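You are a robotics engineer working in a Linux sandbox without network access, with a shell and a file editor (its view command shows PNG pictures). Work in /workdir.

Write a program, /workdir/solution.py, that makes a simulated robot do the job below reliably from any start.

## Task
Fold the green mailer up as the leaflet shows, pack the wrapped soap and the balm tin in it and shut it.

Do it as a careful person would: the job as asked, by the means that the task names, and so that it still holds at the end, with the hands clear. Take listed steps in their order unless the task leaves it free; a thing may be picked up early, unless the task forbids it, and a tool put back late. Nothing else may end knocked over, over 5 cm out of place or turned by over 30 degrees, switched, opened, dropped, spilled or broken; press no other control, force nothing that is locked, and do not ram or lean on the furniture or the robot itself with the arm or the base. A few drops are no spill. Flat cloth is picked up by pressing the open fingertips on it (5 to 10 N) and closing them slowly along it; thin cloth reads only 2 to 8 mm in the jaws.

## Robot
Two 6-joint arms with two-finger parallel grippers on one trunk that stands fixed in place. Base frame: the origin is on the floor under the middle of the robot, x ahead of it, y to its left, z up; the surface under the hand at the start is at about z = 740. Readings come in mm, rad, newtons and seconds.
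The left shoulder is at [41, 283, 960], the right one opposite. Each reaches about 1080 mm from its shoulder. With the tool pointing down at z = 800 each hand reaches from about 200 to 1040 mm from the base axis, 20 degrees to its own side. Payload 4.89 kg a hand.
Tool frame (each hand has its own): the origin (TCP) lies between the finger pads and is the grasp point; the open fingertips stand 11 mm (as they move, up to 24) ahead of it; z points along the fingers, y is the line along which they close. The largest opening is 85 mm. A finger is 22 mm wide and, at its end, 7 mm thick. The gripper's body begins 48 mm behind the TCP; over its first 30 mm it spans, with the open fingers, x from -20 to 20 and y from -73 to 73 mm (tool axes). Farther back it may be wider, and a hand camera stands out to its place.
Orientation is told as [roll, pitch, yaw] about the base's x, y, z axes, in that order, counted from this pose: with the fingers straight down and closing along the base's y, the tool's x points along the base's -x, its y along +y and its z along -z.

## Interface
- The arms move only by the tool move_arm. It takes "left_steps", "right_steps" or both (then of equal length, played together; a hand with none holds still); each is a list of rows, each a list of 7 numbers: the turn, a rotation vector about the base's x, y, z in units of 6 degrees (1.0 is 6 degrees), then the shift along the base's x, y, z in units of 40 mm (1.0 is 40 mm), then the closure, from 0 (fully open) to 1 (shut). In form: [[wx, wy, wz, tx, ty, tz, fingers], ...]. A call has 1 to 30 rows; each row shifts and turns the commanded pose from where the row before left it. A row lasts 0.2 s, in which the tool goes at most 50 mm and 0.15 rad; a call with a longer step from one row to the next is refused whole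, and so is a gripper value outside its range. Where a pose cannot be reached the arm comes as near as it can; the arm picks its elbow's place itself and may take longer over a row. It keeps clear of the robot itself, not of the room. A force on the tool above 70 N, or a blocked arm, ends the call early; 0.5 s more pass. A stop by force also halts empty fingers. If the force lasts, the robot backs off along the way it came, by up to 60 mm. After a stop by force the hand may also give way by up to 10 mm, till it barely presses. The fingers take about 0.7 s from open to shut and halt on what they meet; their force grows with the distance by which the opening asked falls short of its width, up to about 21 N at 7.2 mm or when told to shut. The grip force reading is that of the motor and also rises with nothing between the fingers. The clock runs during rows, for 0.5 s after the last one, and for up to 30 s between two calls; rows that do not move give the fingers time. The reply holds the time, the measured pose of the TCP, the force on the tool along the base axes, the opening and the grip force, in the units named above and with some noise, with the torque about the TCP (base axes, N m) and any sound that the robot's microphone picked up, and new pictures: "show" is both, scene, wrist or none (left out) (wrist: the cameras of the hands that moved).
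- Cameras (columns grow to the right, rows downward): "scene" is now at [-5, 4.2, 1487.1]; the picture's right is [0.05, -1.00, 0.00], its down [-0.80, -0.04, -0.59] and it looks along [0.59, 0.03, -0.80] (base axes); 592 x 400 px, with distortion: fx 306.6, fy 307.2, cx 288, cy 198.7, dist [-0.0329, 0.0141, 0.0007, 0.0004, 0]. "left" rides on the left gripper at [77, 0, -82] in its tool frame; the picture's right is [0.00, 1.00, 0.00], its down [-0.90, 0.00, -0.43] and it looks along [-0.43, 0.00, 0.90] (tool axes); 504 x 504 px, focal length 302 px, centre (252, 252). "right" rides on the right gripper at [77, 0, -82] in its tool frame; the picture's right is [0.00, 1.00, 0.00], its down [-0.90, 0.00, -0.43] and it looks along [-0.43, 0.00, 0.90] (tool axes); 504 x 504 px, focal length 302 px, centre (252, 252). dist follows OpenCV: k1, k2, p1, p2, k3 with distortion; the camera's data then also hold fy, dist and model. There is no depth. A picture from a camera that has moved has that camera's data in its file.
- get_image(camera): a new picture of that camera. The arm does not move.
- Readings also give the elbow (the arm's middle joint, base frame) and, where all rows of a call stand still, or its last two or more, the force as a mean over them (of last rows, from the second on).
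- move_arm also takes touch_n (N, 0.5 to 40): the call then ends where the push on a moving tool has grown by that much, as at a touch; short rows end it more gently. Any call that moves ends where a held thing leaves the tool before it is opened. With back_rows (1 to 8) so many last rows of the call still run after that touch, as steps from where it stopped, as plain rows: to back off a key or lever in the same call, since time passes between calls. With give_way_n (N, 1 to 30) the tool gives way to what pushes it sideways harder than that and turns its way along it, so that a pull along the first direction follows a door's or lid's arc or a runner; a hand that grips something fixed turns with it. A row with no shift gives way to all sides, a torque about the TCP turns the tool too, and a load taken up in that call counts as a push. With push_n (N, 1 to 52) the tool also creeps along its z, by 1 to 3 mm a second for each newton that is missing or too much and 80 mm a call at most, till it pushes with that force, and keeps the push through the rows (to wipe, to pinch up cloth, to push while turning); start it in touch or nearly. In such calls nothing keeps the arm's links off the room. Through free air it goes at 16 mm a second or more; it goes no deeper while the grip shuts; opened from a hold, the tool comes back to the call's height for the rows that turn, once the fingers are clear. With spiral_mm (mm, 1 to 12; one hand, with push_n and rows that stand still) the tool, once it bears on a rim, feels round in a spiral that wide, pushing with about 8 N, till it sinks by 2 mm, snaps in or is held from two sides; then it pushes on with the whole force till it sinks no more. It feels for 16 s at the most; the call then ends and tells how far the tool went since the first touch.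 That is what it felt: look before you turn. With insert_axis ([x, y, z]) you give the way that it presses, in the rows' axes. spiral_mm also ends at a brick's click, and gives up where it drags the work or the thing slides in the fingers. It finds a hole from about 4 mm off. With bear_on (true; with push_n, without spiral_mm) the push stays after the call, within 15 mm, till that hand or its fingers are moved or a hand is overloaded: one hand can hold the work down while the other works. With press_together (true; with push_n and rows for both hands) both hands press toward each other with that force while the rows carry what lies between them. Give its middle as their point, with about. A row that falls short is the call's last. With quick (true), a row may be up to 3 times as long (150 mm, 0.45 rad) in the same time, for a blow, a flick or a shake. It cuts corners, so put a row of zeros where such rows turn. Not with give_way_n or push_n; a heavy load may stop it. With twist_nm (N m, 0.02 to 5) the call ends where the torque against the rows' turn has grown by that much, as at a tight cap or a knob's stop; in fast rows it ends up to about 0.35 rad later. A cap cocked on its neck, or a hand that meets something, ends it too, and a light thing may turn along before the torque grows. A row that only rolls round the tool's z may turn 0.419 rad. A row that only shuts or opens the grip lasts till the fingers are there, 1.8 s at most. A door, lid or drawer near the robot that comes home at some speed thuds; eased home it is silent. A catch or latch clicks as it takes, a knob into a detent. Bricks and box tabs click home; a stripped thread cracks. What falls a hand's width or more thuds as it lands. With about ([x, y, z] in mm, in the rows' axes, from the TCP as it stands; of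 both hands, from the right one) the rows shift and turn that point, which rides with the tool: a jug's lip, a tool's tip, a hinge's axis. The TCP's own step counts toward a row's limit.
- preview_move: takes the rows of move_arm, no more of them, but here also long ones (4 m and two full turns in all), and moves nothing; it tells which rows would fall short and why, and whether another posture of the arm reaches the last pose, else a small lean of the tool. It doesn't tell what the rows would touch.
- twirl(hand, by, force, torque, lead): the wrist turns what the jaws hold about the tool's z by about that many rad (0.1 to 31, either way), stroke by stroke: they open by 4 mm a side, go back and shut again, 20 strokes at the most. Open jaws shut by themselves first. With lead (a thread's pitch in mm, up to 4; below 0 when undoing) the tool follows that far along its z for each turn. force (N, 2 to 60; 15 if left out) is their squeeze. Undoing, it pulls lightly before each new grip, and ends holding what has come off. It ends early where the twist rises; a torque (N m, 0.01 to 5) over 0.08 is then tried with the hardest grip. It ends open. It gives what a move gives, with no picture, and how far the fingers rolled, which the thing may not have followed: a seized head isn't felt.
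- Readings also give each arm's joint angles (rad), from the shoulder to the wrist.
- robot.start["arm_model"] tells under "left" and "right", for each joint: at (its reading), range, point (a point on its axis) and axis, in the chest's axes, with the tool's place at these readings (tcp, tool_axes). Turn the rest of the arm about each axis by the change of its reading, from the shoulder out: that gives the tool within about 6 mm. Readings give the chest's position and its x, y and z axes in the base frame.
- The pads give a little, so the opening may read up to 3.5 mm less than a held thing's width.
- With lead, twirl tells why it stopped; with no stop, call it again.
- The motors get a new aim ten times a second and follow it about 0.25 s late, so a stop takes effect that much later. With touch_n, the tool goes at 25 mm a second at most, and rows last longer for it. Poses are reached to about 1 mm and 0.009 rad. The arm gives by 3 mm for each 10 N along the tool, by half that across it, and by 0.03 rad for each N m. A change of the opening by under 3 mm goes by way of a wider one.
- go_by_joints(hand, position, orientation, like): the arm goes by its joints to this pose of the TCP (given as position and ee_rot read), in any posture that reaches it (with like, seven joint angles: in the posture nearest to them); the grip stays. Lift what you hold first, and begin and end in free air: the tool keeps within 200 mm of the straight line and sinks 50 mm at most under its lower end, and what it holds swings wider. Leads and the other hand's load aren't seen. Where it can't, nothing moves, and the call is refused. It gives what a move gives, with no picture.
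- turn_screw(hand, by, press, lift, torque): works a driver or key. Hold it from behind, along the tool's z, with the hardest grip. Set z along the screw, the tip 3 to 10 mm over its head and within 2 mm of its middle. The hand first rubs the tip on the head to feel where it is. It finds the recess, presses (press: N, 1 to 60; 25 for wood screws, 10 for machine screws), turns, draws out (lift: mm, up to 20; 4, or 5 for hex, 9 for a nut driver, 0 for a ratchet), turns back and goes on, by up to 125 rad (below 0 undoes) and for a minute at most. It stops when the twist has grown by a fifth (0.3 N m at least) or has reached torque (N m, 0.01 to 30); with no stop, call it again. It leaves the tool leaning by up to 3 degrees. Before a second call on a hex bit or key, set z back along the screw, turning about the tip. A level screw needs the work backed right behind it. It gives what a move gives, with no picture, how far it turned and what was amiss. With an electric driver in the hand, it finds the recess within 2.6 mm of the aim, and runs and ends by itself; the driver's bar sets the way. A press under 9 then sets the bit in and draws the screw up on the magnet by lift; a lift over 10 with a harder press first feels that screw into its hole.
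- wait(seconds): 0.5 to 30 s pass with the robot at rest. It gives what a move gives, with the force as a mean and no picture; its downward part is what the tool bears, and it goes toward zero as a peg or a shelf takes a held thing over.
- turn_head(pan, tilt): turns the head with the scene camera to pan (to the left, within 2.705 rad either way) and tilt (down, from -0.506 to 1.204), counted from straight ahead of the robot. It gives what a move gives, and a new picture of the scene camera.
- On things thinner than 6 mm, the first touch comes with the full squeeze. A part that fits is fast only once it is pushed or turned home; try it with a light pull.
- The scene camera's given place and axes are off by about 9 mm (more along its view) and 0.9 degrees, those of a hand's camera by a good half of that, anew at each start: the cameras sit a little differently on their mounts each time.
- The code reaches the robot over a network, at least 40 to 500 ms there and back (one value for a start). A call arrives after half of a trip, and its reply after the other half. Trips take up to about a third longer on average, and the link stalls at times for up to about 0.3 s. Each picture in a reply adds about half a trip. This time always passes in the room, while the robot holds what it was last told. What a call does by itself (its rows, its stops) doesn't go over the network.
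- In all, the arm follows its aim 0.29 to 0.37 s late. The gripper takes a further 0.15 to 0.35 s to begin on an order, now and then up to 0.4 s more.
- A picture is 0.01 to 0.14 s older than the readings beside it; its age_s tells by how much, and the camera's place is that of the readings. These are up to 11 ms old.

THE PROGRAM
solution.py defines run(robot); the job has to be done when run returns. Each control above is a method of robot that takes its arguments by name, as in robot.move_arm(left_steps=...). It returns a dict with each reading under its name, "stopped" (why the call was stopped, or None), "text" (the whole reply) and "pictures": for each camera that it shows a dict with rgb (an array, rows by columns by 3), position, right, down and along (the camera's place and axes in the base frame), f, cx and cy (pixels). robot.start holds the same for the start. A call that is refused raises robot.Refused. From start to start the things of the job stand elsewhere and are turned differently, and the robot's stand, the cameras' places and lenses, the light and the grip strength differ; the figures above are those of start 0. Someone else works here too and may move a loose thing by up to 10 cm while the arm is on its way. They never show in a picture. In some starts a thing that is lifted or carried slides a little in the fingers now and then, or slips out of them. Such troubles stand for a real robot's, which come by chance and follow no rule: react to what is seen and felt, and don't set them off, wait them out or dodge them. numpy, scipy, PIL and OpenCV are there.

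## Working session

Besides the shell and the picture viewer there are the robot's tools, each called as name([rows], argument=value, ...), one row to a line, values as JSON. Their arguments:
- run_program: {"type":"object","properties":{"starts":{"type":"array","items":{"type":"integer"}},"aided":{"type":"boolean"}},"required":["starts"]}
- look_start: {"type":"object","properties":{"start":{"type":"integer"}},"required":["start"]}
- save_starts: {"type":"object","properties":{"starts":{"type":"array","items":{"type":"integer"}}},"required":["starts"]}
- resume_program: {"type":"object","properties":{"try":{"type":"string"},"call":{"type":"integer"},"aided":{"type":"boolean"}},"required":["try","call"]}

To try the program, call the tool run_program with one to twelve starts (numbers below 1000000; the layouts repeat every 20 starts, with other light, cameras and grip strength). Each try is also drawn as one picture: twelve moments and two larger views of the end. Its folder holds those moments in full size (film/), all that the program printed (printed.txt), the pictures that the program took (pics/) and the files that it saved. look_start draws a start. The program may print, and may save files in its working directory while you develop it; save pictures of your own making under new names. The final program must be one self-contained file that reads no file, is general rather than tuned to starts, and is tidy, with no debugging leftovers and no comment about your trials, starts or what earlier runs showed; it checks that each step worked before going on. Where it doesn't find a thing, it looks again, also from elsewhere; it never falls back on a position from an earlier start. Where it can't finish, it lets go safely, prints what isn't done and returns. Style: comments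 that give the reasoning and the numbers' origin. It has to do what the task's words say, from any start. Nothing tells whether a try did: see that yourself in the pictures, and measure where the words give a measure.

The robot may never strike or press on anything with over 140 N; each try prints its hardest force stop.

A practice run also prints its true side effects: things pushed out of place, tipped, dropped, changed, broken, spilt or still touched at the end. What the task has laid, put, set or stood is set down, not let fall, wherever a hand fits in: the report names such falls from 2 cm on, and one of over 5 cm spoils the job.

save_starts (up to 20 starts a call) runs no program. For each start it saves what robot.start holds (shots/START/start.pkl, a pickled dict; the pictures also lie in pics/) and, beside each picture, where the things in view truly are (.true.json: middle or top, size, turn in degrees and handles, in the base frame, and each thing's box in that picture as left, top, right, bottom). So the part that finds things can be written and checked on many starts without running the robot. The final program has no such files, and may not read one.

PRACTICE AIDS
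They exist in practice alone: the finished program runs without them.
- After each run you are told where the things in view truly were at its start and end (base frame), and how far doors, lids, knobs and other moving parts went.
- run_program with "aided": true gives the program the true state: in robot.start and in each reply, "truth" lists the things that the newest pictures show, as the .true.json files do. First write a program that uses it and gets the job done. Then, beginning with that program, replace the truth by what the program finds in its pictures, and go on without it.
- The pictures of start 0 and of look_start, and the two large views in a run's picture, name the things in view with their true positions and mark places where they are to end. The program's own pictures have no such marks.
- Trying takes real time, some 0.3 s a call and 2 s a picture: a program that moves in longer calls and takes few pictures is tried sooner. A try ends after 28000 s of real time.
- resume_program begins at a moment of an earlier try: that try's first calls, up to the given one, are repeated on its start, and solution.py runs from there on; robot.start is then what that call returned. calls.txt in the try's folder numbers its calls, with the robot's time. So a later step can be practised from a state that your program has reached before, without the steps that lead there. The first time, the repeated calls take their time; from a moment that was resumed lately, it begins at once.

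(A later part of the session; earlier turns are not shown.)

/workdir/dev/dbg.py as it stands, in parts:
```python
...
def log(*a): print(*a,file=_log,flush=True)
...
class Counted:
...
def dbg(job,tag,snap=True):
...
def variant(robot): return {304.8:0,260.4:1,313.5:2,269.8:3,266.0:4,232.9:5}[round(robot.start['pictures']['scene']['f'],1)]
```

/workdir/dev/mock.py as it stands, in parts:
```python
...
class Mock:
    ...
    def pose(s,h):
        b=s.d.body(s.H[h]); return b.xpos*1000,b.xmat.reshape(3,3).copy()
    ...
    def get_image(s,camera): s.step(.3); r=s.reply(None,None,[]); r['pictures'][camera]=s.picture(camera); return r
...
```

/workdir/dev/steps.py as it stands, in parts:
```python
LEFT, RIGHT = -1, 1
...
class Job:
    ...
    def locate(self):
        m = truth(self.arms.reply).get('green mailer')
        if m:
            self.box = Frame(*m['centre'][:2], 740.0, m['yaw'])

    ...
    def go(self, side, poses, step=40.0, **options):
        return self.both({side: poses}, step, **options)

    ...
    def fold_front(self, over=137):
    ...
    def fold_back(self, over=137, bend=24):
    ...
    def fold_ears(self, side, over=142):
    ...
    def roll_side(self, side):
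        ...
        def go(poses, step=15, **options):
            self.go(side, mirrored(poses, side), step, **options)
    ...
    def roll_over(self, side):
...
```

```bash
cd /workdir && cat dev/steps.py dev/dbg.py dev/build.sh dev/logs.sh dev/last.sh dev/local.py dev/sub.py
```

```text
LEFT, RIGHT = -1, 1
CARD = 1.5
TIP = np.array([[x, y, 0] for x in (-11, 11) for y in (-7, 7)] + [[x, y, -7] for x in (-8, 8) for y in (-13.5, 13.5)], float)


def sin(degrees):
    return np.sin(np.radians(degrees))


def cos(degrees):
    return np.cos(np.radians(degrees))


def standoff(normal, turn, lean):
    axes = tool_axes(pose(0, 0, 0, turn + 90.0, lean))
    return -np.min(TIP @ axes.T @ normal)


def touching(point, normal, turn=0.0, lean=(0, 0)):
    normal = np.array(normal, float)
    return pose(*(np.array(point, float) + normal * standoff(normal, turn, lean)), turn, lean)


def raised(p, by):
    return p + pose(0, 0, by)


class Job:
    def __init__(self, robot):
        self.arms = Arms(robot)
        self.locate()

    def locate(self):
        m = truth(self.arms.reply).get('green mailer')
        if m:
            self.box = Frame(*m['centre'][:2], 740.0, m['yaw'])

    def at(self, side):
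        return self.box.pose_from_base(self.arms.aim[side])

    def both(self, paths, step=40.0, **options):
        return self.arms.move({side: [self.box.pose_to_base(p) for p in poses] for side, poses in paths.items()}, step, **options)

    def go(self, side, poses, step=40.0, **options):
        return self.both({side: poses}, step, **options)

    def press_pose(self, x, y, turn, lean):
        return touching((x, y, CARD), (0, 0, 1), turn, lean)

    def lift_edge(self, side, crease, out, width, turn, holder, angle=55):
        """crease: point; out: unit direction of the panel"""
        crease, out = np.array(crease, float), np.array(out, float)
        lean = -2.0 * out

        def at(reach, z):
            return pose(*(crease + out * (reach + 11.0)), z + 0.4, turn, lean)
        self.both({side: [at(width + 8, 25)], -side: [raised(holder, 15)]})
        self.both({side: [at(width + 8, 0)], -side: [raised(holder, -10)]}, 8)
        self.go(side, [at(width - 3.5, 0)], 4, rest=2)
        dbg(self, 'edge')
        self.go(side, [at((width - 3.5) * cos(a), (width - 2) * sin(a)) for a in range(5, angle + 1, 10)], 14)
        dbg(self, 'lifted')
        self.go(side, [at((width + 8) * cos(angle - 6), (width + 8) * sin(angle - 6)), at(width + 8, width * sin(angle - 15))])

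    def fold_front(self, over=137):
        self.lift_edge(RIGHT, (30, -56), (0, -1), 63, 0, self.press_pose(0, 35, -90, (-25, 22)))

        def on_wall(a, lean=-25):
            return touching((30, -56 - 50 * cos(a) - 0.75 * sin(a), 0.75 + 50 * sin(a) - 0.75 * cos(a)), (0, -sin(a), -cos(a)), 0, (0, lean))
        self.go(RIGHT, [pose(30, -136, 9, 0, (0, -30)), pose(30, -118, 9, 0, (0, -30)), pose(30, -92, 32, 0, (0, -30)), pose(30, -66, 42, 0, (0, -30)), on_wall(115, -35), on_wall(over, -35)], 15)
        self.arms.wait(4)
        dbg(self, 'front over')
        self.go(RIGHT, [on_wall(115, -35), pose(30, -75, 50, 0, (0, -30)), pose(40, -110, 80, 0, (0, -20))], 30)
        dbg(self, 'front free')

    def fold_back(self, over=137, bend=24):
        holder = self.press_pose(15, 100, -90, (-25, -15))
        self.both({LEFT: [raised(self.at(LEFT), 25), raised(holder, 25)], RIGHT: [pose(200, -80, 100), pose(200, 290, 60), pose(45, 308, 40)]})
        self.lift_edge(RIGHT, (45, 229.5), (0, 1), 59, 0, holder, 65)
        holder = self.press_pose(-140, 0, -90, (-30, 0))
        self.locate()

        def on_flap(wall, lid, flap, gap=0.0, r=36.0, x=0.0):
            y = 56 + 64.2 * cos(wall) + 109.3 * cos(wall + lid) + r * cos(flap) - gap / 2 * sin(flap)
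            z = 0.75 + 64.2 * sin(wall) + 109.3 * sin(wall + lid) + r * sin(flap) + gap / 2 * cos(flap)
            return pose(x, y, z, 90, (0, 90 - flap), gap)
        self.both({LEFT: [raised(self.at(LEFT), 20), raised(holder, 15)], RIGHT: [pose(0, 272, 55, 90, (0, 20), 50)]})
        self.both({LEFT: [raised(holder, -10)], RIGHT: [pose(0, 266, 22, 90, (0, 20), 50)]}, 8)
        dbg(self, 'astride')
        self.go(RIGHT, [pose(0, 245, 34, 90, (0, 20), 50), on_flap(0, 0, 70, 50)], 10)
        dbg(self, 'behind')
        self.go(RIGHT, [on_flap(0, 0, 70)], 5, rest=3)
        dbg(self, 'pinched')
        self.go(RIGHT, [on_flap(0, 12, 72), on_flap(0, bend, 75)] + [on_flap(a, bend, 75 + a * 0.5) for a in np.linspace(0, 70, 8)[1:]], 35)
        dbg(self, 'half')
        self.go(RIGHT, [on_flap(a, bend, 75 + a * 0.5) for a in np.linspace(70, over, 8)[1:]], 35)
        self.arms.wait(4)
        dbg(self, 'back over')
        self.go(RIGHT, [on_flap(a, bend, 75 + a * 0.5) for a in np.linspace(over, 80, 7)[1:]], 35)
        self.go(RIGHT, [self.at(RIGHT) + pose(0, 0, 0, gap=70)], rest=2)
        self.go(RIGHT, [self.at(RIGHT) + pose(0, -25, 55), pose(200, 30, 260, 0, (20, 0)), pose(230, 60, 100, 0, (40, 0))])
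        dbg(self, 'back free')

    def fold_ears(self, side, over=142):
        holder = mirrored([self.press_pose(-45, -5, 0, (-25, -5))], side)[0]
        now = self.at(-side)
        self.go(-side, [raised(now, 20), raised(holder, 15)])
        self.go(-side, [raised(holder, -8)], 8)
        for end in (1, -1):
            def on_ear(a, lean, z=12, r=38):
                normal = (sin(a), end * cos(a), 0)
                return touching((88.4 + r * cos(a) + 0.75 * sin(a), end * (56 - r * sin(a) + 0.75 * cos(a)), z), normal, 0, lean)
            self.go(side, mirrored([pose(170, end * 95, 40, 0, (45, 0)), pose(128, end * 90, 20, 0, (45, 0))], side))
            self.go(side, mirrored([on_ear(0, (45, 0), 18), on_ear(30, (45, 0), 15), on_ear(60, (45, -10)), on_ear(90, (40, -20)), on_ear(115, (30, -20 if end > 0 else -5)), on_ear(over, (20, -20 if end > 0 else 0))], side), 15)
            self.arms.wait(3)
            dbg(self, 'ear over')
            self.go(side, mirrored([on_ear(115, (30, -20 if end > 0 else -5)), pose(105, 0, 12, 0, (35, -15)), pose(160, 0, 30, 0, (45, -5))], side), 30)
            dbg(self, 'ear free')

    def roll_side(self, side):
        holder = mirrored([self.press_pose(-55, -5, 0, (-35, -3))], side)[0]
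        self.go(-side, [raised(self.at(-side), 20)])
        self.lift_edge(side, (159 * side, 0), (side, 0), 62.7, 90 * side, holder, 65)

        def go(poses, step=15, **options):
            self.go(side, mirrored(poses, side), step, **options)
        go([pose(240, 0, 30, 0, (35, 0)), pose(236, 0, 7, 0, (45, 0))], 40)
        dbg(self, 'free')
        go([pose(182, 0, 7, 0, (45, 0))], 12)
        dbg(self, 'under')
        go([pose(90.7 + (91 - a / 7) * cos(a), 0, (91 - a / 7) * sin(a), 0, (45 - a / 4, -a / 12)) for a in (15, 30, 45, 60)], 14)
        dbg(self, 'half')
        go([pose(90.7 + (91 - a / 7) * cos(a), 0, (91 - a / 7) * sin(a), 0, (45 - a / 4, -a / 12)) for a in (75, 90)], 14)
        dbg(self, 'upright')

    def roll_over(self, side):
        def go(poses, step=15, **options):
            if not self.go(side, mirrored(poses, side), step, **options):
                raise Failed('stopped')
        go([pose(62, 0, 72, 0, (5, -7))])
        dbg(self, 'ploughed')
        go([pose(80, 0, 72, 0, (0, -7), 40)], 6, rest=2)
        dbg(self, 'astride')
        go([pose(76, 0, 60, 0, (0, -7), 34)], 6, rest=1, show='wrist')
        dbg(self, 'down0')
        go([pose(76, 0, 48, 0, (0, -7), 34)], 6, rest=1)
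        dbg(self, 'down1')
        go([pose(81, 0, 37, 0, (0, -7), 22)], 4, rest=1, show='wrist')
        dbg(self, 'down2')
        go([pose(85, 0, 31, 0, (0, -7), 13)], 3, rest=1)
        dbg(self, 'down3')
        go([pose(88.2, 0, 29, 0, (0, -7), 0)], 2, rest=4)
        dbg(self, 'pinched')
        go([pose(88.2, 0, 29, 0, (0, -7), 30)], 2, rest=2, show='both')
        dbg(self, 'opened')


# ---- debugging aids
np.set_printoptions(suppress=True, precision=1, linewidth=200)
SHORT={'front wall':'F','back wall':'B','lid':'L','tuck flap':'T','left front ear':'lfe','right front ear':'rfe','left back ear':'lbe','right back ear':'rbe',
 'left outer wall':'lo','left wall top':'lt','left inner wall':'li','right outer wall':'ro','right wall top':'rt','right inner wall':'ri','left lid wing':'lw','right lid wing':'rw'}
_log=open('log.txt','w')
def log(*a): print(*a,file=_log,flush=True)
def truth(r): return {SHORT.get(t['name'][13:],t['name']):t for t in r.get('truth') or []}
class Counted:
    def __init__(s,robot): s.r=robot; s.n=0; s.seen={}; s.sounds=[]
    def __getattr__(s,k):
        if k.startswith('__') or k=='r': raise AttributeError(k)
        v=getattr(s.r,k)
        if k not in ('move_arm','wait','get_image','turn_head','go_by_joints','preview_move'): return v
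        def call(**kw):
            r=v(**kw); s.n+=1
            if r.get('stopped') and 'as much as was asked' not in r['stopped']: log('  !!STOP',s.n,r['stopped'][:150])
            for l in r['text'].split('\n'):
                if not l.startswith(('left_','right_','left j','right j','chest','head','clock','stopped')) and l.strip(): log('  ##',s.n,l[:160])
            return r
        return call
def dbg(job,tag,snap=True):
    A=job.arms; r=A.reply; c=A.robot; T=truth(r); m=T.get('green mailer'); f=job.box
    ii=lambda v:','.join('%.0f'%x for x in v).replace('-0,','0,')
    ch={k:T[k]['now'] for k in SHORT.values() if k in T and abs(T[k]['now']-c.seen.get(k,0))>0.9}; c.seen.update(ch)
    s=f"#{c.n} t{r['clock']:.0f} {tag}: "+' '.join(f"{HANDS[h][0].upper()}f[{ii(A.force(h)@f.axes)}]" for h in HANDS if np.linalg.norm(A.force(h))>1.2)
    if m: s+=f" box[{ii(f.from_base(m['centre']))};{(m['yaw']-f.yaw+180)%360-180:.0f},{m['tilt']}]"
    s+=' '+' '.join(f'{k}={v:.0f}' for k,v in ch.items())
    if hasattr(c.r,'snap'):
        M=c.r; s+='  | '+' '.join(f'{k}:{v:.0f}' for k,v in M.touch.items())+' '+' '.join(f'!{k}:{v:.0f}' for k,v in sorted(M.near.items(),key=lambda x:x[1])[:3]); M.touch={}; M.near={}
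        if snap: M.snap(tag,eye=getattr(M,'eye',(-260,-300,260)))
    log(s)
def variant(robot): return {304.8:0,260.4:1,313.5:2,269.8:3,266.0:4,232.9:5}[round(robot.start['pictures']['scene']['f'],1)]
cd /workdir; cat dev/p1_core.py dev/dbg.py dev/steps.py - > solution.py; python3 -m py_compile solution.py; date
cd /workdir; date; n=$(ls runs | tail -1 | cut -d_ -f1); for d in runs/${n}_*; do echo "== $d"; cat $d/log.txt | tail -${1:-100}; tail -3 $d/printed.txt; done
ls -d /workdir/runs/* | tail -1
"""usage: local.py from_state to_state step step ...   (steps are python expressions on job)"""
import sys,pickle,os,time
os.chdir('/workdir/dev'); sys.path.insert(0,'.')
import mock
src=''.join(open(f).read() for f in ('p1_core.py','dbg.py','steps.py')).replace("open('log.txt','w')","__import__('sys').stdout")
exec(src)
a,b=sys.argv[1:3]; t=time.time()
if a=='-': job=Job(Counted(mock.Mock()))
else: job=pickle.load(open(f'/tmp/st_{a}.pkl','rb'))
M=job.arms.robot.r; M.film=[]
try:
    for e in sys.argv[3:]: exec(e)
finally:
    if M.film: M.film=M.film[-16:]; M.save('/tmp/a.png')
M.film=[]; pickle.dump(job,open(f'/tmp/st_{b}.pkl','wb')); print('real %.0f s'%(time.time()-t))
"""replace (or append) the methods given on stdin in a file: sub.py file"""
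import sys,re
path=sys.argv[1]; s=open(path).read(); new=sys.stdin.read()
for m in re.finditer(r'(?ms)^    def (\w+)\(.*?(?=^    def |\Z)',new):
    body=m.group(0).rstrip()+'\n\n'
    o=re.search(r'(?ms)^    def %s\(.*?(?=^    def |^    @|^    # |^\S|\Z)'%m.group(1),s)
    s=s[:o.start()]+body+s[o.end():] if o else s.rstrip()+'\n\n'+body
open(path,'w').write(s)
```

```bash
cd /workdir && cat dev/mock.py
```

```text
"""My own rough stand-in for the robot, built from measurements: for clearances and code errors only."""
import numpy as np, mujoco, cv2, time
from scipy.spatial.transform import Rotation as Rot
from scipy.spatial import ConvexHull
R0=np.diag([-1.,1,-1]); T=1.5
def mir(P,s,t=1): return [(x*s,y*t) for x,y in P]
def rect(a,b,c,d): return [(a,c),(b,c),(b,d),(a,d)]
EAR=[(88.9,58.3),(136,58.3),(140,62.3),(140,104),(115,117.8),(88.9,118.5)]
WING=[(83,122),(92,123),(103,128),(120,142),(139,168),(139,205),(83,225)]
PAN={'F':('base',(0,-56),(-1,0,0),rect(-88.4,88.4,-119,-56.5),177),'B':('base',(0,56),(1,0,0),rect(-88.4,88.4,56.5,119.7),177),
     'L':('B',(0,120.2),(1,0,0),rect(-82.5,82.5,120.7,229.5),165),
     'T':('L',(0,229.5),(1,0,0),[(-78,230),(78,230),(78,270),(72,283),(59,288.5),(-59,288.5),(-72,283),(-78,270)],156)}
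NAMES={'F':'front wall','B':'back wall','L':'lid','T':'tuck flap'}
for n,s,nn in (('l',-1,'left'),('r',1,'right')):
    ax=(0,-s,0)
    PAN[n+'fe']=('F',(88.4*s,-88),ax,mir(EAR,s,-1),60); PAN[n+'be']=('B',(88.4*s,88),ax,mir(EAR,s),60)
    PAN[n+'o']=('base',(90.7*s,0),ax,mir(rect(91.2,154.7,-57,57),s),112)
    PAN[n+'t']=(n+'o',(154.7*s,0),ax,mir(rect(154.9,159.5,-54.2,54.2),s),108)
    PAN[n+'i']=(n+'t',(159.7*s,0),ax,mir([(159.9,-54.2),(221.7,-51),(221.7,51),(159.9,54.2)],s),108)
    PAN[n+'w']=('L',(82.5*s,174),ax,mir(WING,s),103)
    for k,v in dict(fe='front ear',be='back ear',o='outer wall',t='wall top',i='inner wall',w='lid wing').items(): NAMES[n+k]=nn+' '+v
def f(v,k=1e-3): return ' '.join('%g'%(x*k) for x in np.ravel(v))
def xml(m,soap,tin,edge):
    assets=''
    def body(n):
        nonlocal assets
        par,piv,ax,poly,L=PAN[n]; pp=(0,0) if par=='base' else PAN[par][1]
        V=[(x-piv[0],y-piv[1],z) for x,y in poly for z in (-T/2,T/2)]
        assets+=f'<mesh name="{n}" vertex="{f(V)}"/>'
        return f'<body name="{n}" pos="{f((piv[0]-pp[0],piv[1]-pp[1],0))}"><joint name="{n}" axis="{f(ax,1)}" stiffness="{L*3.6e-4}" damping="{L*1.5e-5}" armature="3e-5" frictionloss="{L*1.5e-5}" range="-90 178"/><geom name="{n}" class="card" type="mesh" mesh="{n}"/>'+''.join(body(c) for c in PAN if PAN[c][0]==n)+'</body>'
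    card=f'<body name="base" pos="{f((m[0],m[1],740+T/2))}" euler="0 0 {m[2]}"><joint name="base" type="free" armature="1e-4"/><geom name="base" class="card" type="box" size="{f((90.7,56,T/2))}"/>'+''.join(body(c) for c in PAN if PAN[c][0]=='base')+'</body>'
    hands=act=eq=''
    for h in 'lr':
        fing=''
            n=f'{h}{i}'
            fing+=f'''<body gravcomp="1" pos="{f((0,12.7*s,-83))}"><joint name="{n}" axis="{-s} 0 0" armature="0.003" damping="0.3"/><geom name="{h}_knuckle{i}" class="hand" type="box" size="{f((19.5,5,27))}" pos="{f((0,0,28))}"/>
             <body gravcomp="1" pos="{f((0,0,57.15))}"><joint name="{n}b" axis="{s} 0 0" armature="0.003"/>
              <geom name="{h}_pad{i}" class="hand" type="box" size="{f((11,3.5,20))}" pos="{f((0,-3.33*s,30.15))}" friction="0.9" priority="2" condim="4"/>
              <geom name="{h}_fol{i}" class="hand" type="box" size="{f((8,3.3,20))}" pos="{f((0,3.5*s,23))}"/>
              <geom name="{h}_fol2{i}" class="hand" type="box" size="{f((14,12,6))}" pos="{f((0,8*s,0))}"/></body></body>
             <body gravcomp="1" pos="{f((0,0,0))}"><joint name="{n}c" type="slide" axis="0 {s} 0" armature="1"/><geom name="{h}_link{i}" class="hand" type="capsule" size="0.009" fromto="{f((0,22*s,-30,0,34*s,-44))}"/></body>
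             <geom name="{h}_link2{i}" class="hand" type="capsule" size="0.011" fromto="{f((0,42*s,-55,0,57*s,-73))}"/>'''
            eq+=f'<joint joint1="{n}b" joint2="{n}" solref="0.004 1" solimp="0.99 0.999 0.001"/><joint joint1="{n}c" joint2="{n}" polycoef="0.0055 0.054 0 0 0"/>'
        eq+=f'<joint joint1="{h}0" joint2="{h}1" solref="0.02 1"/>'
        act+=f'<position name="{h}" joint="{h}0" kp="35" kv="1.5" forcerange="-2.4 2.4"/>'
        hands+=f'''<body name="{h}" gravcomp="1" pos="0.5 {0.3 if h=='l' else -0.3} 1.0" quat="0 0 1 0"><joint name="{h}" type="free"/><inertial pos="0 0 0" mass="12" diaginertia=".15 .15 .15"/>
          <geom name="{h}_palm" class="hand" type="box" size="{f((20,38,25))}" pos="{f((0,0,-78))}"/>
          <geom name="{h}_body" class="hand" type="cylinder" size="{f((39,90))}" pos="{f((0,0,-190))}"/>
          <geom name="{h}_box" class="hand" type="box" size="{f((13,18,26))}" pos="{f((-46,0,-110))}"/>
          <geom name="{h}_cam" class="hand" type="box" size="{f((13,15,16))}" pos="{f((85,0,-100))}" euler="0 -25 0"/>{fing}</body>'''
    return f'''<mujoco><option timestep="0.001" integrator="implicitfast" cone="elliptic" impratio="10"><flag multiccd="enable"/></option>
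    <default><geom solref="0.003 1" solimp="0.98 0.999 0.0005"/><default class="card"><geom density="300" friction="0.3" contype="1" conaffinity="1" rgba=".23 .40 .25 1"/></default>
    <default class="hand"><geom friction="0.5" contype="0" conaffinity="1" density="800" rgba=".13 .12 .1 1"/></default></default><asset>{assets}</asset>
    <worldbody><geom name="table" type="box" size=".36 .68 .02" pos="{f((edge+360,0,720))}" friction="0.3" rgba=".45 .28 .16 1"/>{card}{hands}
    <body name="soap" pos="{f((soap[0],soap[1],750))}" euler="0 0 {soap[2]}"><freejoint/><geom name="soap" type="box" size=".0375 .024 .01" mass=".08" friction=".4" rgba=".75 .6 .2 1"/></body>
    <body name="tin" pos="{f((tin[0],tin[1],749))}"><freejoint/><geom name="tin" type="cylinder" size=".026 .009" mass=".04" friction=".4" rgba=".7 .66 .58 1"/></body>
    </worldbody><equality>{eq}</equality><actuator>{act}</actuator></mujoco>'''
def arm_points(h,p,R):
    s=1 if h=='left' else -1; z=R[:,2]; W=p-242*z; d=W[:2]-[60,420*s]
    a=np.arctan2(d[1],d[0])+s*np.arcsin(min(1,134/np.linalg.norm(d))); r=np.array([np.cos(a),np.sin(a),0]); l=np.array([-r[1],r[0],0])
    ax=np.cross(z,l); sing=np.linalg.norm(ax); ax/=sing; w2=W-100*ax; w1=w2+127*s*l; sh=np.array([60,420*s,960.])
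    u,v=(w1-sh)@r,(w1-sh)[2]; D=np.hypot(u,v); c=np.clip((425**2+D*D-392**2)/(2*425*D),-1,1); e=np.arctan2(v,u)+np.arccos(c)
    el=sh+425*(np.cos(e)*r+[0,0,np.sin(e)]); q6=np.degrees(np.arctan2(np.cross(-ax,R[:,0])@-z,-ax@R[:,0]))
    return dict(caps=[(W-45*z,p-110*z,42,'tool'),(w2-45*ax,W,42,'w2'),(w1+45*s*l,w2,42,'w1'),(el-7*s*l,w1,40,'fore'),(sh-138*s*l,el-138*s*l,58,'upper')],reach=D,q6=q6,sing=sing)
def segd(a,b,c,d):
    t=np.linspace(0,1,12)[:,None]; return np.linalg.norm((a+(b-a)*t)[:,None]-(c+(d-c)*t)[None],axis=2).min()
class Refused(Exception): pass
class Mock:
    Refused=Refused
    def __init__(s,m=(522,-26,-90),soap=(431,300,-143),tin=(432,-361),edge=300,render=False):
        s.m=mujoco.MjModel.from_xml_string(xml(m,soap,tin,edge)); s.d=mujoco.MjData(s.m); s.render=render
        s.H={'left':'l','right':'r'}; s.cmd={}; s.g={}; s.film=[]; s.touch={}; s.near={}; s.sound=None; s.locked=set()
        for h,n in s.H.items():
            for i in '01':
                for b in ('','b'): s.d.joint(n+i+b).qpos=0.696
                s.d.joint(n+i+'c').qpos=0.043
            s.g[h]=0
        mujoco.mj_forward(s.m,s.d)
        for h in s.H: s.cmd[h]=s.pose(h)
        s.aim=dict(s.cmd); s.gaim=dict(s.g); s.F={h:np.zeros(3) for h in s.H}
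        s.q=np.array([s.m.joint(n).qposadr[0] for n in PAN]); s.rng=np.random.default_rng(0)
        for n in 'lr':
            a=s.m.joint(n).dofadr[0]; s.m.dof_damping[a:a+3]=350; s.m.dof_damping[a+3:a+6]=4
        s.names=[s.m.geom(i).name for i in range(s.m.ngeom)]; s.shape=[s.hull(i) for i in range(s.m.ngeom)]
        s.hg={n:[i for i,k in enumerate(s.names) if k.startswith(n+'_')] for n in 'lr'}
        s.step(0.2); s.start=s.reply(None,'both',list(s.H))
    def pose(s,h):
        b=s.d.body(s.H[h]); return b.xpos*1000,b.xmat.reshape(3,3).copy()
    def step(s,dur,goal={}):
        n=max(1,round(dur/0.01)); a=dict(s.aim); Rs={h:Rot.from_rotvec(np.outer(np.arange(1,n+1)/n,Rot.from_matrix(g[1]@a[h][1].T).as_rotvec())).as_matrix()@a[h][1] for h,g in goal.items()}
        for k in range(n):
            for h,nm in s.H.items():
                if h in goal: s.aim[h]=(a[h][0]+(goal[h][0]-a[h][0])*(k+1)/n,Rs[h][k])
                p,R=s.pose(h); F=R@((R.T@(s.aim[h][0]-p))*[2.2,3,3.3]); E=s.aim[h][1]@R.T
                b=s.d.body(nm); b.xfrc_applied[:3]=F; b.xfrc_applied[3:]=16*np.array([E[2,1]-E[1,2],E[0,2]-E[2,0],E[1,0]-E[0,1]])
                s.F[h]=-F+350*s.d.joint(nm).qvel[:3]
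                s.gaim[h]+=np.clip(s.g[h]-s.gaim[h],-0.014,0.014)
                s.d.actuator(nm).ctrl=np.arcsin((85*(1-s.gaim[h])-(7.2 if s.gaim[h]>0.995 else 0))/114.3-0.1028)
            th=s.d.qpos[s.q]; r=s.m.qpos_spring[s.q]; over=np.abs(th-r)-0.157; sg=np.sign(th-r)
            r=r+sg*(np.maximum(0,over-0.9*abs(r))*0.3+np.maximum(0,over-0.587*abs(r))*0.63*0.01/1.9); s.m.qpos_spring[s.q]=r
            for c in 'lr':
                if c not in s.locked and abs(s.ang(c+'t')-90)<25 and abs(s.ang(c+'o')-90)<8 and s.ang(c+'t')+s.ang(c+'i')>177: s.locked.add(c); s.sound='click'
                if c in s.locked:
                    for j in 'oti': s.m.joint(c+j).stiffness=1.5; s.m.qpos_spring[s.m.joint(c+j).qposadr]=np.pi/2
            mujoco.mj_step(s.m,s.d,10)
        s.watch()
    def cf(s,h):
        F=np.zeros(3); w=np.zeros(6); G=s.hg[s.H[h]]
        for i,(a,b) in enumerate(s.d.contact.geom):
            if a in G or b in G:
                mujoco.mj_contactForce(s.m,s.d,i,w); F+=(1 if b in G else -1)*(w[:3]@s.d.contact.frame[i].reshape(3,3))
        return F
    def watch(s):
        w=np.zeros(6)
        for i,(a,b) in enumerate(s.d.contact.geom):
            a,b=s.names[a],s.names[b]
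            if 'table' in (a,b) and '_' not in a+b: continue
            mujoco.mj_contactForce(s.m,s.d,i,w)
            if w[0]>0.05:
                k='-'.join(sorted((a.rstrip('01'),b.rstrip('01')),key=lambda x:'_' not in x)); s.touch[k]=max(s.touch.get(k,0),w[0])
        A={h:arm_points(h,*s.pose(h)) for h in s.H}
        def near(k,v): s.near[k]=min(s.near.get(k,1e9),v)
        for h,a in A.items():
            if a['reach']>790: near(h+' reach',817-a['reach'])
            if abs(a['q6'])>160: near(h+' q6',175-abs(a['q6']))
            if a['sing']<0.3: near(h+' sing',a['sing']*57)
            for c in a['caps']:
                if min(c[0][2],c[1][2])-c[2]<760: near(h+c[3]+'-table',min(c[0][2],c[1][2])-c[2]-740)
                g=s.d.body('T'); e=[g.xpos*1000+g.xmat.reshape(3,3)@[x,59,0] for x in (-70,70)]; d=segd(c[0],c[1],*e)-c[2]
                if d<10 and c[3]!='tool': near(h+c[3]+'-flap',d)
        for c in A['left']['caps'][:3]:
            for e in A['right']['caps'][:3]:
                d=segd(c[0],c[1],e[0],e[1])-c[2]-e[2]
                if d<30: near(c[3]+'/'+e[3],d)
        if np.linalg.norm(s.pose('left')[0]-s.pose('right')[0])<260:
            d,a,b=min((mujoco.mj_geomDistance(s.m,s.d,a,b,0.03,None),a,b) for a in s.hg['l'] for b in s.hg['r'])
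            if d<0.02: near(s.names[a]+'/'+s.names[b],d*1000)
    def ang(s,n): return float(np.degrees(s.d.joint(n).qpos[0]))
    def hull(s,i):
        t,z=s.m.geom_type[i],s.m.geom_size[i]*1000; a=np.linspace(0,2*np.pi,16,endpoint=False)
        if t==7: k=s.m.geom_dataid[i]; V=s.m.mesh_vert[s.m.mesh_vertadr[k]:][:s.m.mesh_vertnum[k]]*1000.
        elif t==6: V=np.array([[x,y,w] for x in (-1,1) for y in (-1,1) for w in (-1,1)])*z
        else: V=np.array([[z[0]*np.cos(x),z[0]*np.sin(x),w*(z[1]+(z[0]*.7 if t==3 else 0))] for x in (a if t==5 else a[::2]) for w in (-1,1)])
        V=V.astype(float); faces=[]
        for e in np.unique(np.round(ConvexHull(V).equations,3),axis=0):
            P=V[V@e[:3]>(V@e[:3]).max()-0.3]
            if len(P)<3: continue
            c=P.mean(0); u=P[0]-c; faces.append((P[np.argsort(np.arctan2((P-c)@np.cross(e[:3],u),(P-c)@u))],e[:3]))
        return faces
    def draw(s,pos,axes,fl,w,h,edges=False):
        im=np.full((h,w,3),(120,110,90),np.uint8); Z=np.zeros((h,w),np.float32)
        for i,faces in enumerate(s.shape):
            R=axes@s.d.geom_xmat[i].reshape(3,3); p=axes@(s.d.geom_xpos[i]*1000-pos)
            if s.names[i].endswith('cam') and np.linalg.norm(p)<40: continue
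            for P,n in faces:
                P=P@R.T+p; n=R@n; d=P[0]@n
                if d>=0 or P[:,2].max()<10: continue
                if P[:,2].min()<10:
                    Q=[]
                    for a,b in zip(P,np.roll(P,-1,0)):
                        if a[2]>=10: Q.append(a)
                        if (a[2]>=10)!=(b[2]>=10): Q.append(a+(b-a)*(10-a[2])/(b[2]-a[2]))
                    P=np.array(Q)
                uv=P[:,:2]/P[:,2:]*fl+[w/2-.5,h/2-.5]; x0,y0=np.clip(np.floor(uv.min(0)),0,[w,h]).astype(int); x1,y1=np.clip(np.ceil(uv.max(0))+1,0,[w,h]).astype(int)
                if x1<=x0 or y1<=y0: continue
                X=np.arange(x0,x1,dtype=np.float32)[None]; Y=np.arange(y0,y1,dtype=np.float32)[:,None]; dm=np.full((y1-y0,x1-x0),1e9,np.float32)
                for a,b in zip(uv,np.roll(uv,-1,0)):
                    e=(b-a)/(np.linalg.norm(b-a)+1e-9); dm=np.minimum(dm,(X-a[0])*e[1]-(Y-a[1])*e[0])
                iz=(n[0]*(X+.5-w/2)/fl+n[1]*(Y+.5-h/2)/fl+n[2])/d; k=(dm>=0)&(iz>Z[y0:y1,x0:x1]); Z[y0:y1,x0:x1][k]=iz[k]
                col=s.m.geom_rgba[i,:3]*255*(0.75+0.3*(axes.T@n)@[-.3,.3,.9])*(1.5 if edges else 1); im[y0:y1,x0:x1][k]=np.clip(col,0,255)
                if edges: im[y0:y1,x0:x1][k&(dm<0.7)]=0
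        return im
    def snap(s,tag,eye=(-260,-300,260),fl=520):
        c=s.d.body('base').xpos*1000+[0,0,60]; z=-np.array(eye,float); z/=np.linalg.norm(z); x=np.cross(z,[0,0,1]); x/=np.linalg.norm(x)
        im=s.draw(c+eye,np.array([x,np.cross(z,x),z]),fl,400,330,True); cv2.putText(im,str(tag),(3,14),0,.5,(255,255,0)); s.film.append(im)
    def save(s,path,cols=4):
        F=s.film+[s.film[0]*0]*(-len(s.film)%cols); cv2.imwrite(path,np.vstack([np.hstack(F[i:i+cols]) for i in range(0,len(F),cols)])[:,:,::-1])
    def picture(s,c):
        if c=='scene': pos=np.array([-5,4,1487.]); A=np.array([[0,-1,0],[-.8,0,-.6],[.6,0,-.8]]); fl,w,h=300,592,400
        else:
            p,R=s.pose(c); pos=p+R@[77,0,-82]; A=np.array([[0,1,0],[-.9025,0,-.4307],[-.4307,0,.9025]])@R.T; fl,w,h=301.9,504,504
        return dict(rgb=s.draw(pos+A.T@[2,-3,2],Rot.from_rotvec([.005,-.006,.004]).as_matrix()@A,fl,w,h) if s.render else None,position=pos,right=A[0],down=A[1],along=A[2],f=fl,cx=w/2,cy=h/2,age_s=.05)
    def reply(s,stopped,show,hands):
        r=dict(stopped=stopped,clock=s.d.time,text='sound: '+s.sound if s.sound else '',pictures={})
        if s.sound: r['sound']=s.sound; s.sound=None
        for h,n in s.H.items():
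            p,R=s.pose(h); r[h+'_position']=list(p); r[h+'_ee_rot']=list(Rot.from_matrix(R@R0).as_euler('xyz')); r[h+'_ft_force']=r[h+'_mean force']=list(s.cf(h))
            r[h+'_opening']=max(0,sum((np.sin(s.d.joint(n+i).qpos[0])+.1028)*57.15 for i in '01')); r[h+'_moment']=[0,0,0]; r[h+'_finger_force']=0
        for c in {'both':['scene']+hands,'scene':['scene'],'wrist':hands}.get(show,[]): r['pictures'][c]=s.picture(c)
        def th(b,n):
            b=s.d.body(b); return dict(name=n,centre=list(np.round(b.xpos*1000,1).tolist()),yaw=round(float(np.degrees(np.arctan2(b.xmat[3],b.xmat[0]))),1),tilt=round(float(np.degrees(np.arccos(min(1,b.xmat[8]))))))
        r['truth']=[th('base','green mailer'),th('soap','wrapped soap'),th('tin','balm tin')]+[dict(name='green mailer '+NAMES[n],now=s.ang(n)) for n in PAN]
        return r
    def move_arm(s,left_steps=None,right_steps=None,show=None,touch_n=None,**kw):
        rows={h:np.array(v,float) for h,v in (('left',left_steps),('right',right_steps)) if v is not None}; stopped=None
        for v in rows.values():
            if not 1<=len(v)<=30 or len({len(x) for x in rows.values()})>1 or np.linalg.norm(v[:,:3],axis=1).max()*np.radians(6)>.15 or np.linalg.norm(v[:,3:6],axis=1).max()>1.25 or v[:,6].min()<0 or v[:,6].max()>1: raise Refused('bad rows')
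        F0={h:s.cf(h) for h in rows}
        for i in range(len(v)):
            a=dict(s.cmd); n=max(1,int(max(np.linalg.norm(v[i,3:6])*40 for v in rows.values())/0.4)) if touch_n else 1
            for k in range(1,n+1):
                for h,v in rows.items(): s.cmd[h]=(a[h][0]+v[i,3:6]*40*k/n,Rot.from_rotvec(v[i,:3]*np.radians(6)*k/n).as_matrix()@a[h][1]); s.g[h]=v[i,6]
                s.step(max(0.2/n,0.02),{h:s.cmd[h] for h in rows})
                if any(np.linalg.norm(s.cf(h)-F0[h])>(touch_n or 999) or np.linalg.norm(s.F[h])>140 or np.linalg.norm(s.cf(h))>70 for h in rows):
                    stopped='the force on the tool changed by as much as was asked' if touch_n else 'force'
                    for h in s.H: s.cmd[h]=s.aim[h]=s.pose(h)
                    break
            if stopped: break
        s.step(0.8); return s.reply(stopped,show,list(rows))
    def wait(s,seconds): s.step(seconds+.3); return s.reply(None,None,[])
    def get_image(s,camera): s.step(.3); r=s.reply(None,None,[]); r['pictures'][camera]=s.picture(camera); return r
    def turn_head(s,pan,tilt): return s.get_image('scene')
```

```bash
cd /workdir && sed -i "s/if hasattr(c.r,'snap'):/if type(c.r).__name__=='Mock':/" dev/dbg.py && sh dev/build.sh <<'EOF'
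def run(robot):
    v=variant(robot); job=Job(Counted(robot)); over=(137,146,152)[v]
    def look():
        r=job.arms.robot.get_image(camera='scene'); log(sorted(r.keys())); job.arms.reply={**job.arms.reply,**r}
    try:
        job.fold_front(over); job.fold_back(over); look(); job.locate(); job.fold_ears(RIGHT,150); job.go(RIGHT,[pose(130,-20,110)],show='wrist'); dbg(job,'ears'); job.roll_side(RIGHT); job.roll_over(RIGHT)
    except Failed as e: log(e)
EOF
```

```text
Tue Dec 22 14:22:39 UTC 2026
```

run_program(starts=[6,26,46], aided=true)

```text
start 6: the program ran to its end; ended at 131 s after 54 calls; force stops 0; side effects: gift box is still touched; picture: runs/012_start6/film.png
truly, at the start (base frame, mm): green mailer middle [522.0, -26.0, 741.0], turned -82.0 degrees; wrapped soap middle [431.0, 236.0, 750.0], turned -143.0 degrees; green mailer inside top [526.0, -26.0, 742.0], turned -82.0 degrees; balm tin middle [432.0, -361.0, 749.0], turned -90.0 degrees; green mailer left back ear middle [591.0, 98.0, 741.0], turned to 0.0 degrees (shut 90.0, open 0.0); green mailer left wall top middle [500.0, 130.0, 741.0], turned to 0.0 degrees (shut 90.0, open 0.0); green mailer left outer wall middle [505.0, 96.0, 741.0], turned to -0.0 degrees (shut 90.0, open 0.0); green mailer left inner wall middle [495.0, 163.0, 741.0], turned to 0.0 degrees (shut 90.0, open 0.0); green mailer left lid wing middle [681.0, 104.0, 741.0], turned to 0.0 degrees (shut 90.0, open 0.0); green mailer back wall middle [609.0, -14.0, 741.0], turned to -0.0 degrees (shut 90.0, open 0.0); green mailer left front ear middle [420.0, 74.0, 741.0], turned to -0.0 degrees (shut 90.0, open 0.0); green mailer lid middle [695.0, -2.0, 741.0], turned to -0.0 degrees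 (shut 90.0, open 0.0); green mailer right inner wall middle [548.0, -215.0, 741.0], turned to 0.0 degrees (shut 90.0, open 0.0); green mailer right wall top middle [544.0, -182.0, 741.0], turned to 0.0 degrees (shut 90.0, open 0.0); green mailer tuck flap middle [778.0, 10.0, 741.0], turned to -0.0 degrees (shut 90.0, open 0.0); green mailer front wall middle [435.0, -38.0, 741.0], turned to 0.0 degrees (shut 90.0, open 0.0)
truly, at the end (base frame, mm): green mailer middle [518.0, -25.0, 741.0], turned -84.0 degrees; wrapped soap middle [431.0, 236.0, 750.0], turned -143.0 degrees; green mailer inside top [522.0, -25.0, 742.0], turned -84.0 degrees; balm tin middle [432.0, -361.0, 749.0], turned -90.0 degrees; green mailer right back ear middle [568.0, -116.0, 776.0], turned to 72.3 degrees (shut 90.0, open 0.0); green mailer right front ear middle [487.0, -125.0, 776.0], turned to 71.6 degrees (shut 90.0, open 0.0); green mailer right outer wall middle [531.0, -147.0, 741.0], turned to 0.0 degrees (shut 90.0, open 0.0); green mailer left outer wall middle [506.0, 97.0, 741.0], turned to 0.0 degrees (shut 90.0, open 0.0); green mailer left front ear middle [444.0, 81.0, 770.0], turned to 0.0 degrees (shut 90.0, open 0.0); green mailer right wall top middle [534.0, -181.0, 741.0], turned to -0.1 degrees (shut 90.0, open 0.0); green mailer left back ear middle [571.0, 94.0, 770.0], turned to -1.1 degrees (shut 90.0, open 0.0); green mailer front wall middle [455.0, -31.0, 772.0], turned to 75.6 degrees (shut 90.0, open 0.0); green mailer left wall top middle [503.0, 132.0, 741.0], turned to 1.1 degrees (shut 90.0, open 0.0); green mailer back wall middle [582.0, -19.0, 772.0], turned to 75.7 degrees (shut 90.0, open 0.0); green mailer right lid wing middle [613.0,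 -123.0, 857.0], turned to 0.2 degrees (shut 90.0, open 0.0); green mailer right inner wall middle [537.0, -215.0, 741.0], turned to 0.1 degrees (shut 90.0, open 0.0)
truly, parts that move: green mailer left back ear turns from 90 (shut) to 0 (open) degrees: 0 at the start, -5.4 to 0.2 on the way, -1.1 at the end; green mailer left wall top turns from 90 (shut) to 0 (open) degrees: 0 at the start, 0 to 7.5 on the way, 1.1 at the end; green mailer left outer wall turns from 90 (shut) to 0 (open) degrees: -0 at the start, -6.8 to 0.1 on the way, 0 at the end; green mailer left inner wall turns from 90 (shut) to 0 (open) degrees: 0 at the start, 0 to 0 on the way, -0 at the end; green mailer left lid wing turns from 90 (shut) to 0 (open) degrees: 0 at the start, 0 to 0.2 on the way, 0.1 at the end; green mailer back wall turns from 90 (shut) to 0 (open) degrees: -0 at the start, -0 to 142 on the way, 75.7 at the end; green mailer left front ear turns from 90 (shut) to 0 (open) degrees: -0 at the start, -0 to -0 on the way, 0 at the end; green mailer lid turns from 90 (shut) to 0 (open) degrees: -0 at the start, -0 to 12.4 on the way, 1 at the end

start 26: the program ran to its end; ended at 134 s after 52 calls; force stops 1, the hardest at 71 N; side effects: gift box is still touched; gift box right side is still touched; gift box right inner is still touched; picture: runs/012_start26/film.png
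truly, at the start (base frame, mm): green mailer middle [522.0, -26.0, 741.0], turned -82.0 degrees; wrapped soap middle [431.0, 237.0, 750.0], turned -143.0 degrees; green mailer inside top [526.0, -25.0, 742.0], turned -82.0 degrees; balm tin middle [432.0, -360.0, 749.0], turned -89.0 degrees; leaflet middle [794.0, 360.0, 873.0], turned -108.0 degrees; green mailer left inner wall middle [495.0, 163.0, 741.0], turned to 0.0 degrees (shut 90.0, open 0.0); green mailer left back ear middle [591.0, 98.0, 741.0], turned to 0.0 degrees (shut 90.0, open 0.0); green mailer left wall top middle [500.0, 130.0, 741.0], turned to 0.0 degrees (shut 90.0, open 0.0); green mailer left lid wing middle [681.0, 104.0, 741.0], turned to 0.0 degrees (shut 90.0, open 0.0); green mailer left outer wall middle [504.0, 96.0, 741.0], turned to -0.0 degrees (shut 90.0, open 0.0); green mailer right inner wall middle [548.0, -215.0, 741.0], turned to 0.0 degrees (shut 90.0, open 0.0); green mailer right wall top middle [544.0, -182.0, 741.0], turned to 0.0 degrees (shut 90.0, open 0.0); green mailer left front ear middle [420.0, 74.0, 741.0], turned to -0.0 degrees (shut 90.0, open 0.0); green mailer back wall middle [609.0, -14.0, 741.0], turned to -0.0 degrees (shut 90.0, open 0.0); green mailer right outer wall middle [539.0, -148.0, 741.0], turned to -0.0 degrees (shut 90.0, open 0.0); green mailer lid middle [695.0, -2.0, 741.0], turned to -0.0 degrees (shut 90.0, open 0.0)
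truly, at the end (base frame, mm): green mailer middle [523.0, -28.0, 741.0], turned -82.0 degrees; wrapped soap middle [431.0, 237.0, 750.0], turned -143.0 degrees; green mailer inside top [527.0, -27.0, 742.0], turned -82.0 degrees; balm tin middle [432.0, -360.0, 749.0], turned -89.0 degrees; green mailer right wall top middle [534.0, -108.0, 807.0], turned to -3.5 degrees (shut 90.0, open 0.0); green mailer right inner wall middle [530.0, -79.0, 798.0], turned to 105.7 degrees (shut 90.0, open 0.0); green mailer right outer wall middle [535.0, -113.0, 773.0], turned to 98.1 degrees (shut 90.0, open 0.0); green mailer left outer wall middle [507.0, 94.0, 741.0], turned to 0.3 degrees (shut 90.0, open 0.0); green mailer right front ear middle [491.0, -105.0, 774.0], turned to 131.4 degrees (shut 90.0, open 0.0); green mailer left front ear middle [447.0, 76.0, 771.0], turned to -0.4 degrees (shut 90.0, open 0.0); green mailer left wall top middle [502.0, 128.0, 741.0], turned to 0.5 degrees (shut 90.0, open 0.0); green mailer front wall middle [462.0, -36.0, 772.0], turned to 80.1 degrees (shut 90.0, open 0.0); green mailer left back ear middle [594.0, 96.0, 741.0], turned to 0.5 degrees (shut 90.0, open 0.0); green mailer back wall middle [611.0, -16.0, 741.0], turned to 0.2 degrees (shut 90.0, open 0.0); green mailer left inner wall middle [497.0, 162.0, 742.0], turned to -0.2 degrees (shut 90.0, open 0.0); green mailer right back ear middle [624.0, -128.0, 741.0], turned to 0.3 degrees (shut 90.0, open 0.0)
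truly, parts that move: green mailer left inner wall turns from 90 (shut) to 0 (open) degrees: 0 at the start, -0.2 to 0 on the way, -0.2 at the end; green mailer left back ear turns from 90 (shut) to 0 (open) degrees: 0 at the start, 0 to 0.5 on the way, 0.5 at the end; green mailer left wall top turns from 90 (shut) to 0 (open) degrees: 0 at the start, 0 to 1.8 on the way, 0.5 at the end; green mailer left lid wing turns from 90 (shut) to 0 (open) degrees: 0 at the start, 0 to 0.2 on the way, 0.2 at the end; green mailer left outer wall turns from 90 (shut) to 0 (open) degrees: -0 at the start, -0.2 to 0.7 on the way, 0.3 at the end; green mailer right inner wall turns from 90 (shut) to 0 (open) degrees: 0 at the start, 0 to 105.7 on the way, 105.7 at the end; green mailer right wall top turns from 90 (shut) to 0 (open) degrees: 0 at the start, -3.5 to 12.9 on the way, -3.5 at the end; green mailer left front ear turns from 90 (shut) to 0 (open) degrees: -0 at the start, -12.4 to -0 on the way, -0.4 at the end

start 46: the program ran to its end; ended at 126 s after 54 calls; force stops 0; side effects: gift box is still touched; picture: runs/012_start46/film.png
truly, at the start (base frame, mm): green mailer middle [522.0, -26.0, 741.0], turned -82.0 degrees; wrapped soap middle [431.0, 236.0, 750.0], turned -143.0 degrees; green mailer inside top [526.0, -26.0, 742.0], turned -82.0 degrees; balm tin middle [432.0, -361.0, 749.0], turned -90.0 degrees; green mailer right inner wall middle [548.0, -215.0, 741.0], turned to 0.0 degrees (shut 90.0, open 0.0); green mailer right wall top middle [544.0, -182.0, 741.0], turned to 0.0 degrees (shut 90.0, open 0.0); green mailer right outer wall middle [539.0, -148.0, 741.0], turned to -0.0 degrees (shut 90.0, open 0.0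); green mailer right back ear middle [623.0, -126.0, 741.0], turned to 0.0 degrees (shut 90.0, open 0.0); green mailer right front ear middle [452.0, -150.0, 741.0], turned to -0.0 degrees (shut 90.0, open 0.0); green mailer left inner wall middle [495.0, 163.0, 741.0], turned to 0.0 degrees (shut 90.0, open 0.0); green mailer left wall top middle [500.0, 130.0, 741.0], turned to 0.0 degrees (shut 90.0, open 0.0); green mailer left outer wall middle [505.0, 96.0, 741.0], turned to -0.0 degrees (shut 90.0, open 0.0); green mailer left back ear middle [591.0, 98.0, 741.0], turned to 0.0 degrees (shut 90.0, open 0.0); green mailer right lid wing middle [711.0, -107.0, 741.0], turned to 0.0 degrees (shut 90.0, open 0.0); green mailer left front ear middle [420.0, 74.0, 741.0], turned to -0.0 degrees (shut 90.0, open 0.0); green mailer left lid wing middle [681.0, 104.0, 741.0], turned to 0.0 degrees (shut 90.0, open 0.0)
truly, at the end (base frame, mm): green mailer middle [524.0, -18.0, 741.0], turned -71.0 degrees; wrapped soap middle [431.0, 236.0, 750.0], turned -143.0 degrees; green mailer inside top [528.0, -16.0, 742.0], turned -71.0 degrees; balm tin middle [432.0, -361.0, 749.0], turned -90.0 degrees; green mailer right front ear middle [506.0, -144.0, 771.0], turned to 2.2 degrees (shut 90.0, open 0.0); green mailer left outer wall middle [483.0, 98.0, 741.0], turned to 0.0 degrees (shut 90.0, open 0.0); green mailer left front ear middle [430.0, 69.0, 771.0], turned to -1.3 degrees (shut 90.0, open 0.0); green mailer left back ear middle [549.0, 111.0, 770.0], turned to -1.2 degrees (shut 90.0, open 0.0); green mailer front wall middle [468.0, -37.0, 772.0], turned to 83.5 degrees (shut 90.0, open 0.0); green mailer right outer wall middle [564.0, -134.0, 741.0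], turned to 0.2 degrees (shut 90.0, open 0.0); green mailer right back ear middle [596.0, -94.0, 777.0], turned to 71.8 degrees (shut 90.0, open 0.0); green mailer back wall middle [586.0, 4.0, 772.0], turned to 72.0 degrees (shut 90.0, open 0.0); green mailer left wall top middle [472.0, 131.0, 741.0], turned to 11.4 degrees (shut 90.0, open 0.0); green mailer right wall top middle [576.0, -166.0, 741.0], turned to 1.0 degrees (shut 90.0, open 0.0); green mailer right lid wing middle [630.0, -91.0, 858.0], turned to 21.7 degrees (shut 90.0, open 0.0); green mailer right inner wall middle [587.0, -198.0, 742.0], turned to 0.4 degrees (shut 90.0, open 0.0)
truly, parts that move: green mailer right inner wall turns from 90 (shut) to 0 (open) degrees: 0 at the start, 0 to 0.5 on the way, 0.4 at the end; green mailer right wall top turns from 90 (shut) to 0 (open) degrees: 0 at the start, -0.1 to 1.1 on the way, 1 at the end; green mailer right outer wall turns from 90 (shut) to 0 (open) degrees: -0 at the start, -0 to 0.3 on the way, 0.2 at the end; green mailer right back ear turns from 90 (shut) to 0 (open) degrees: 0 at the start, -1.4 to 127.2 on the way, 71.8 at the end; green mailer right front ear turns from 90 (shut) to 0 (open) degrees: -0 at the start, -14.3 to 2.2 on the way, 2.2 at the end; green mailer left inner wall turns from 90 (shut) to 0 (open) degrees: 0 at the start, 0 to 0.2 on the way, 0.2 at the end; green mailer left wall top turns from 90 (shut) to 0 (open) degrees: 0 at the start, 0 to 31.8 on the way, 11.4 at the end; green mailer left outer wall turns from 90 (shut) to 0 (open) degrees: -0 at the start, -31.7 to 0.4 on the way, 0 at the end
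```

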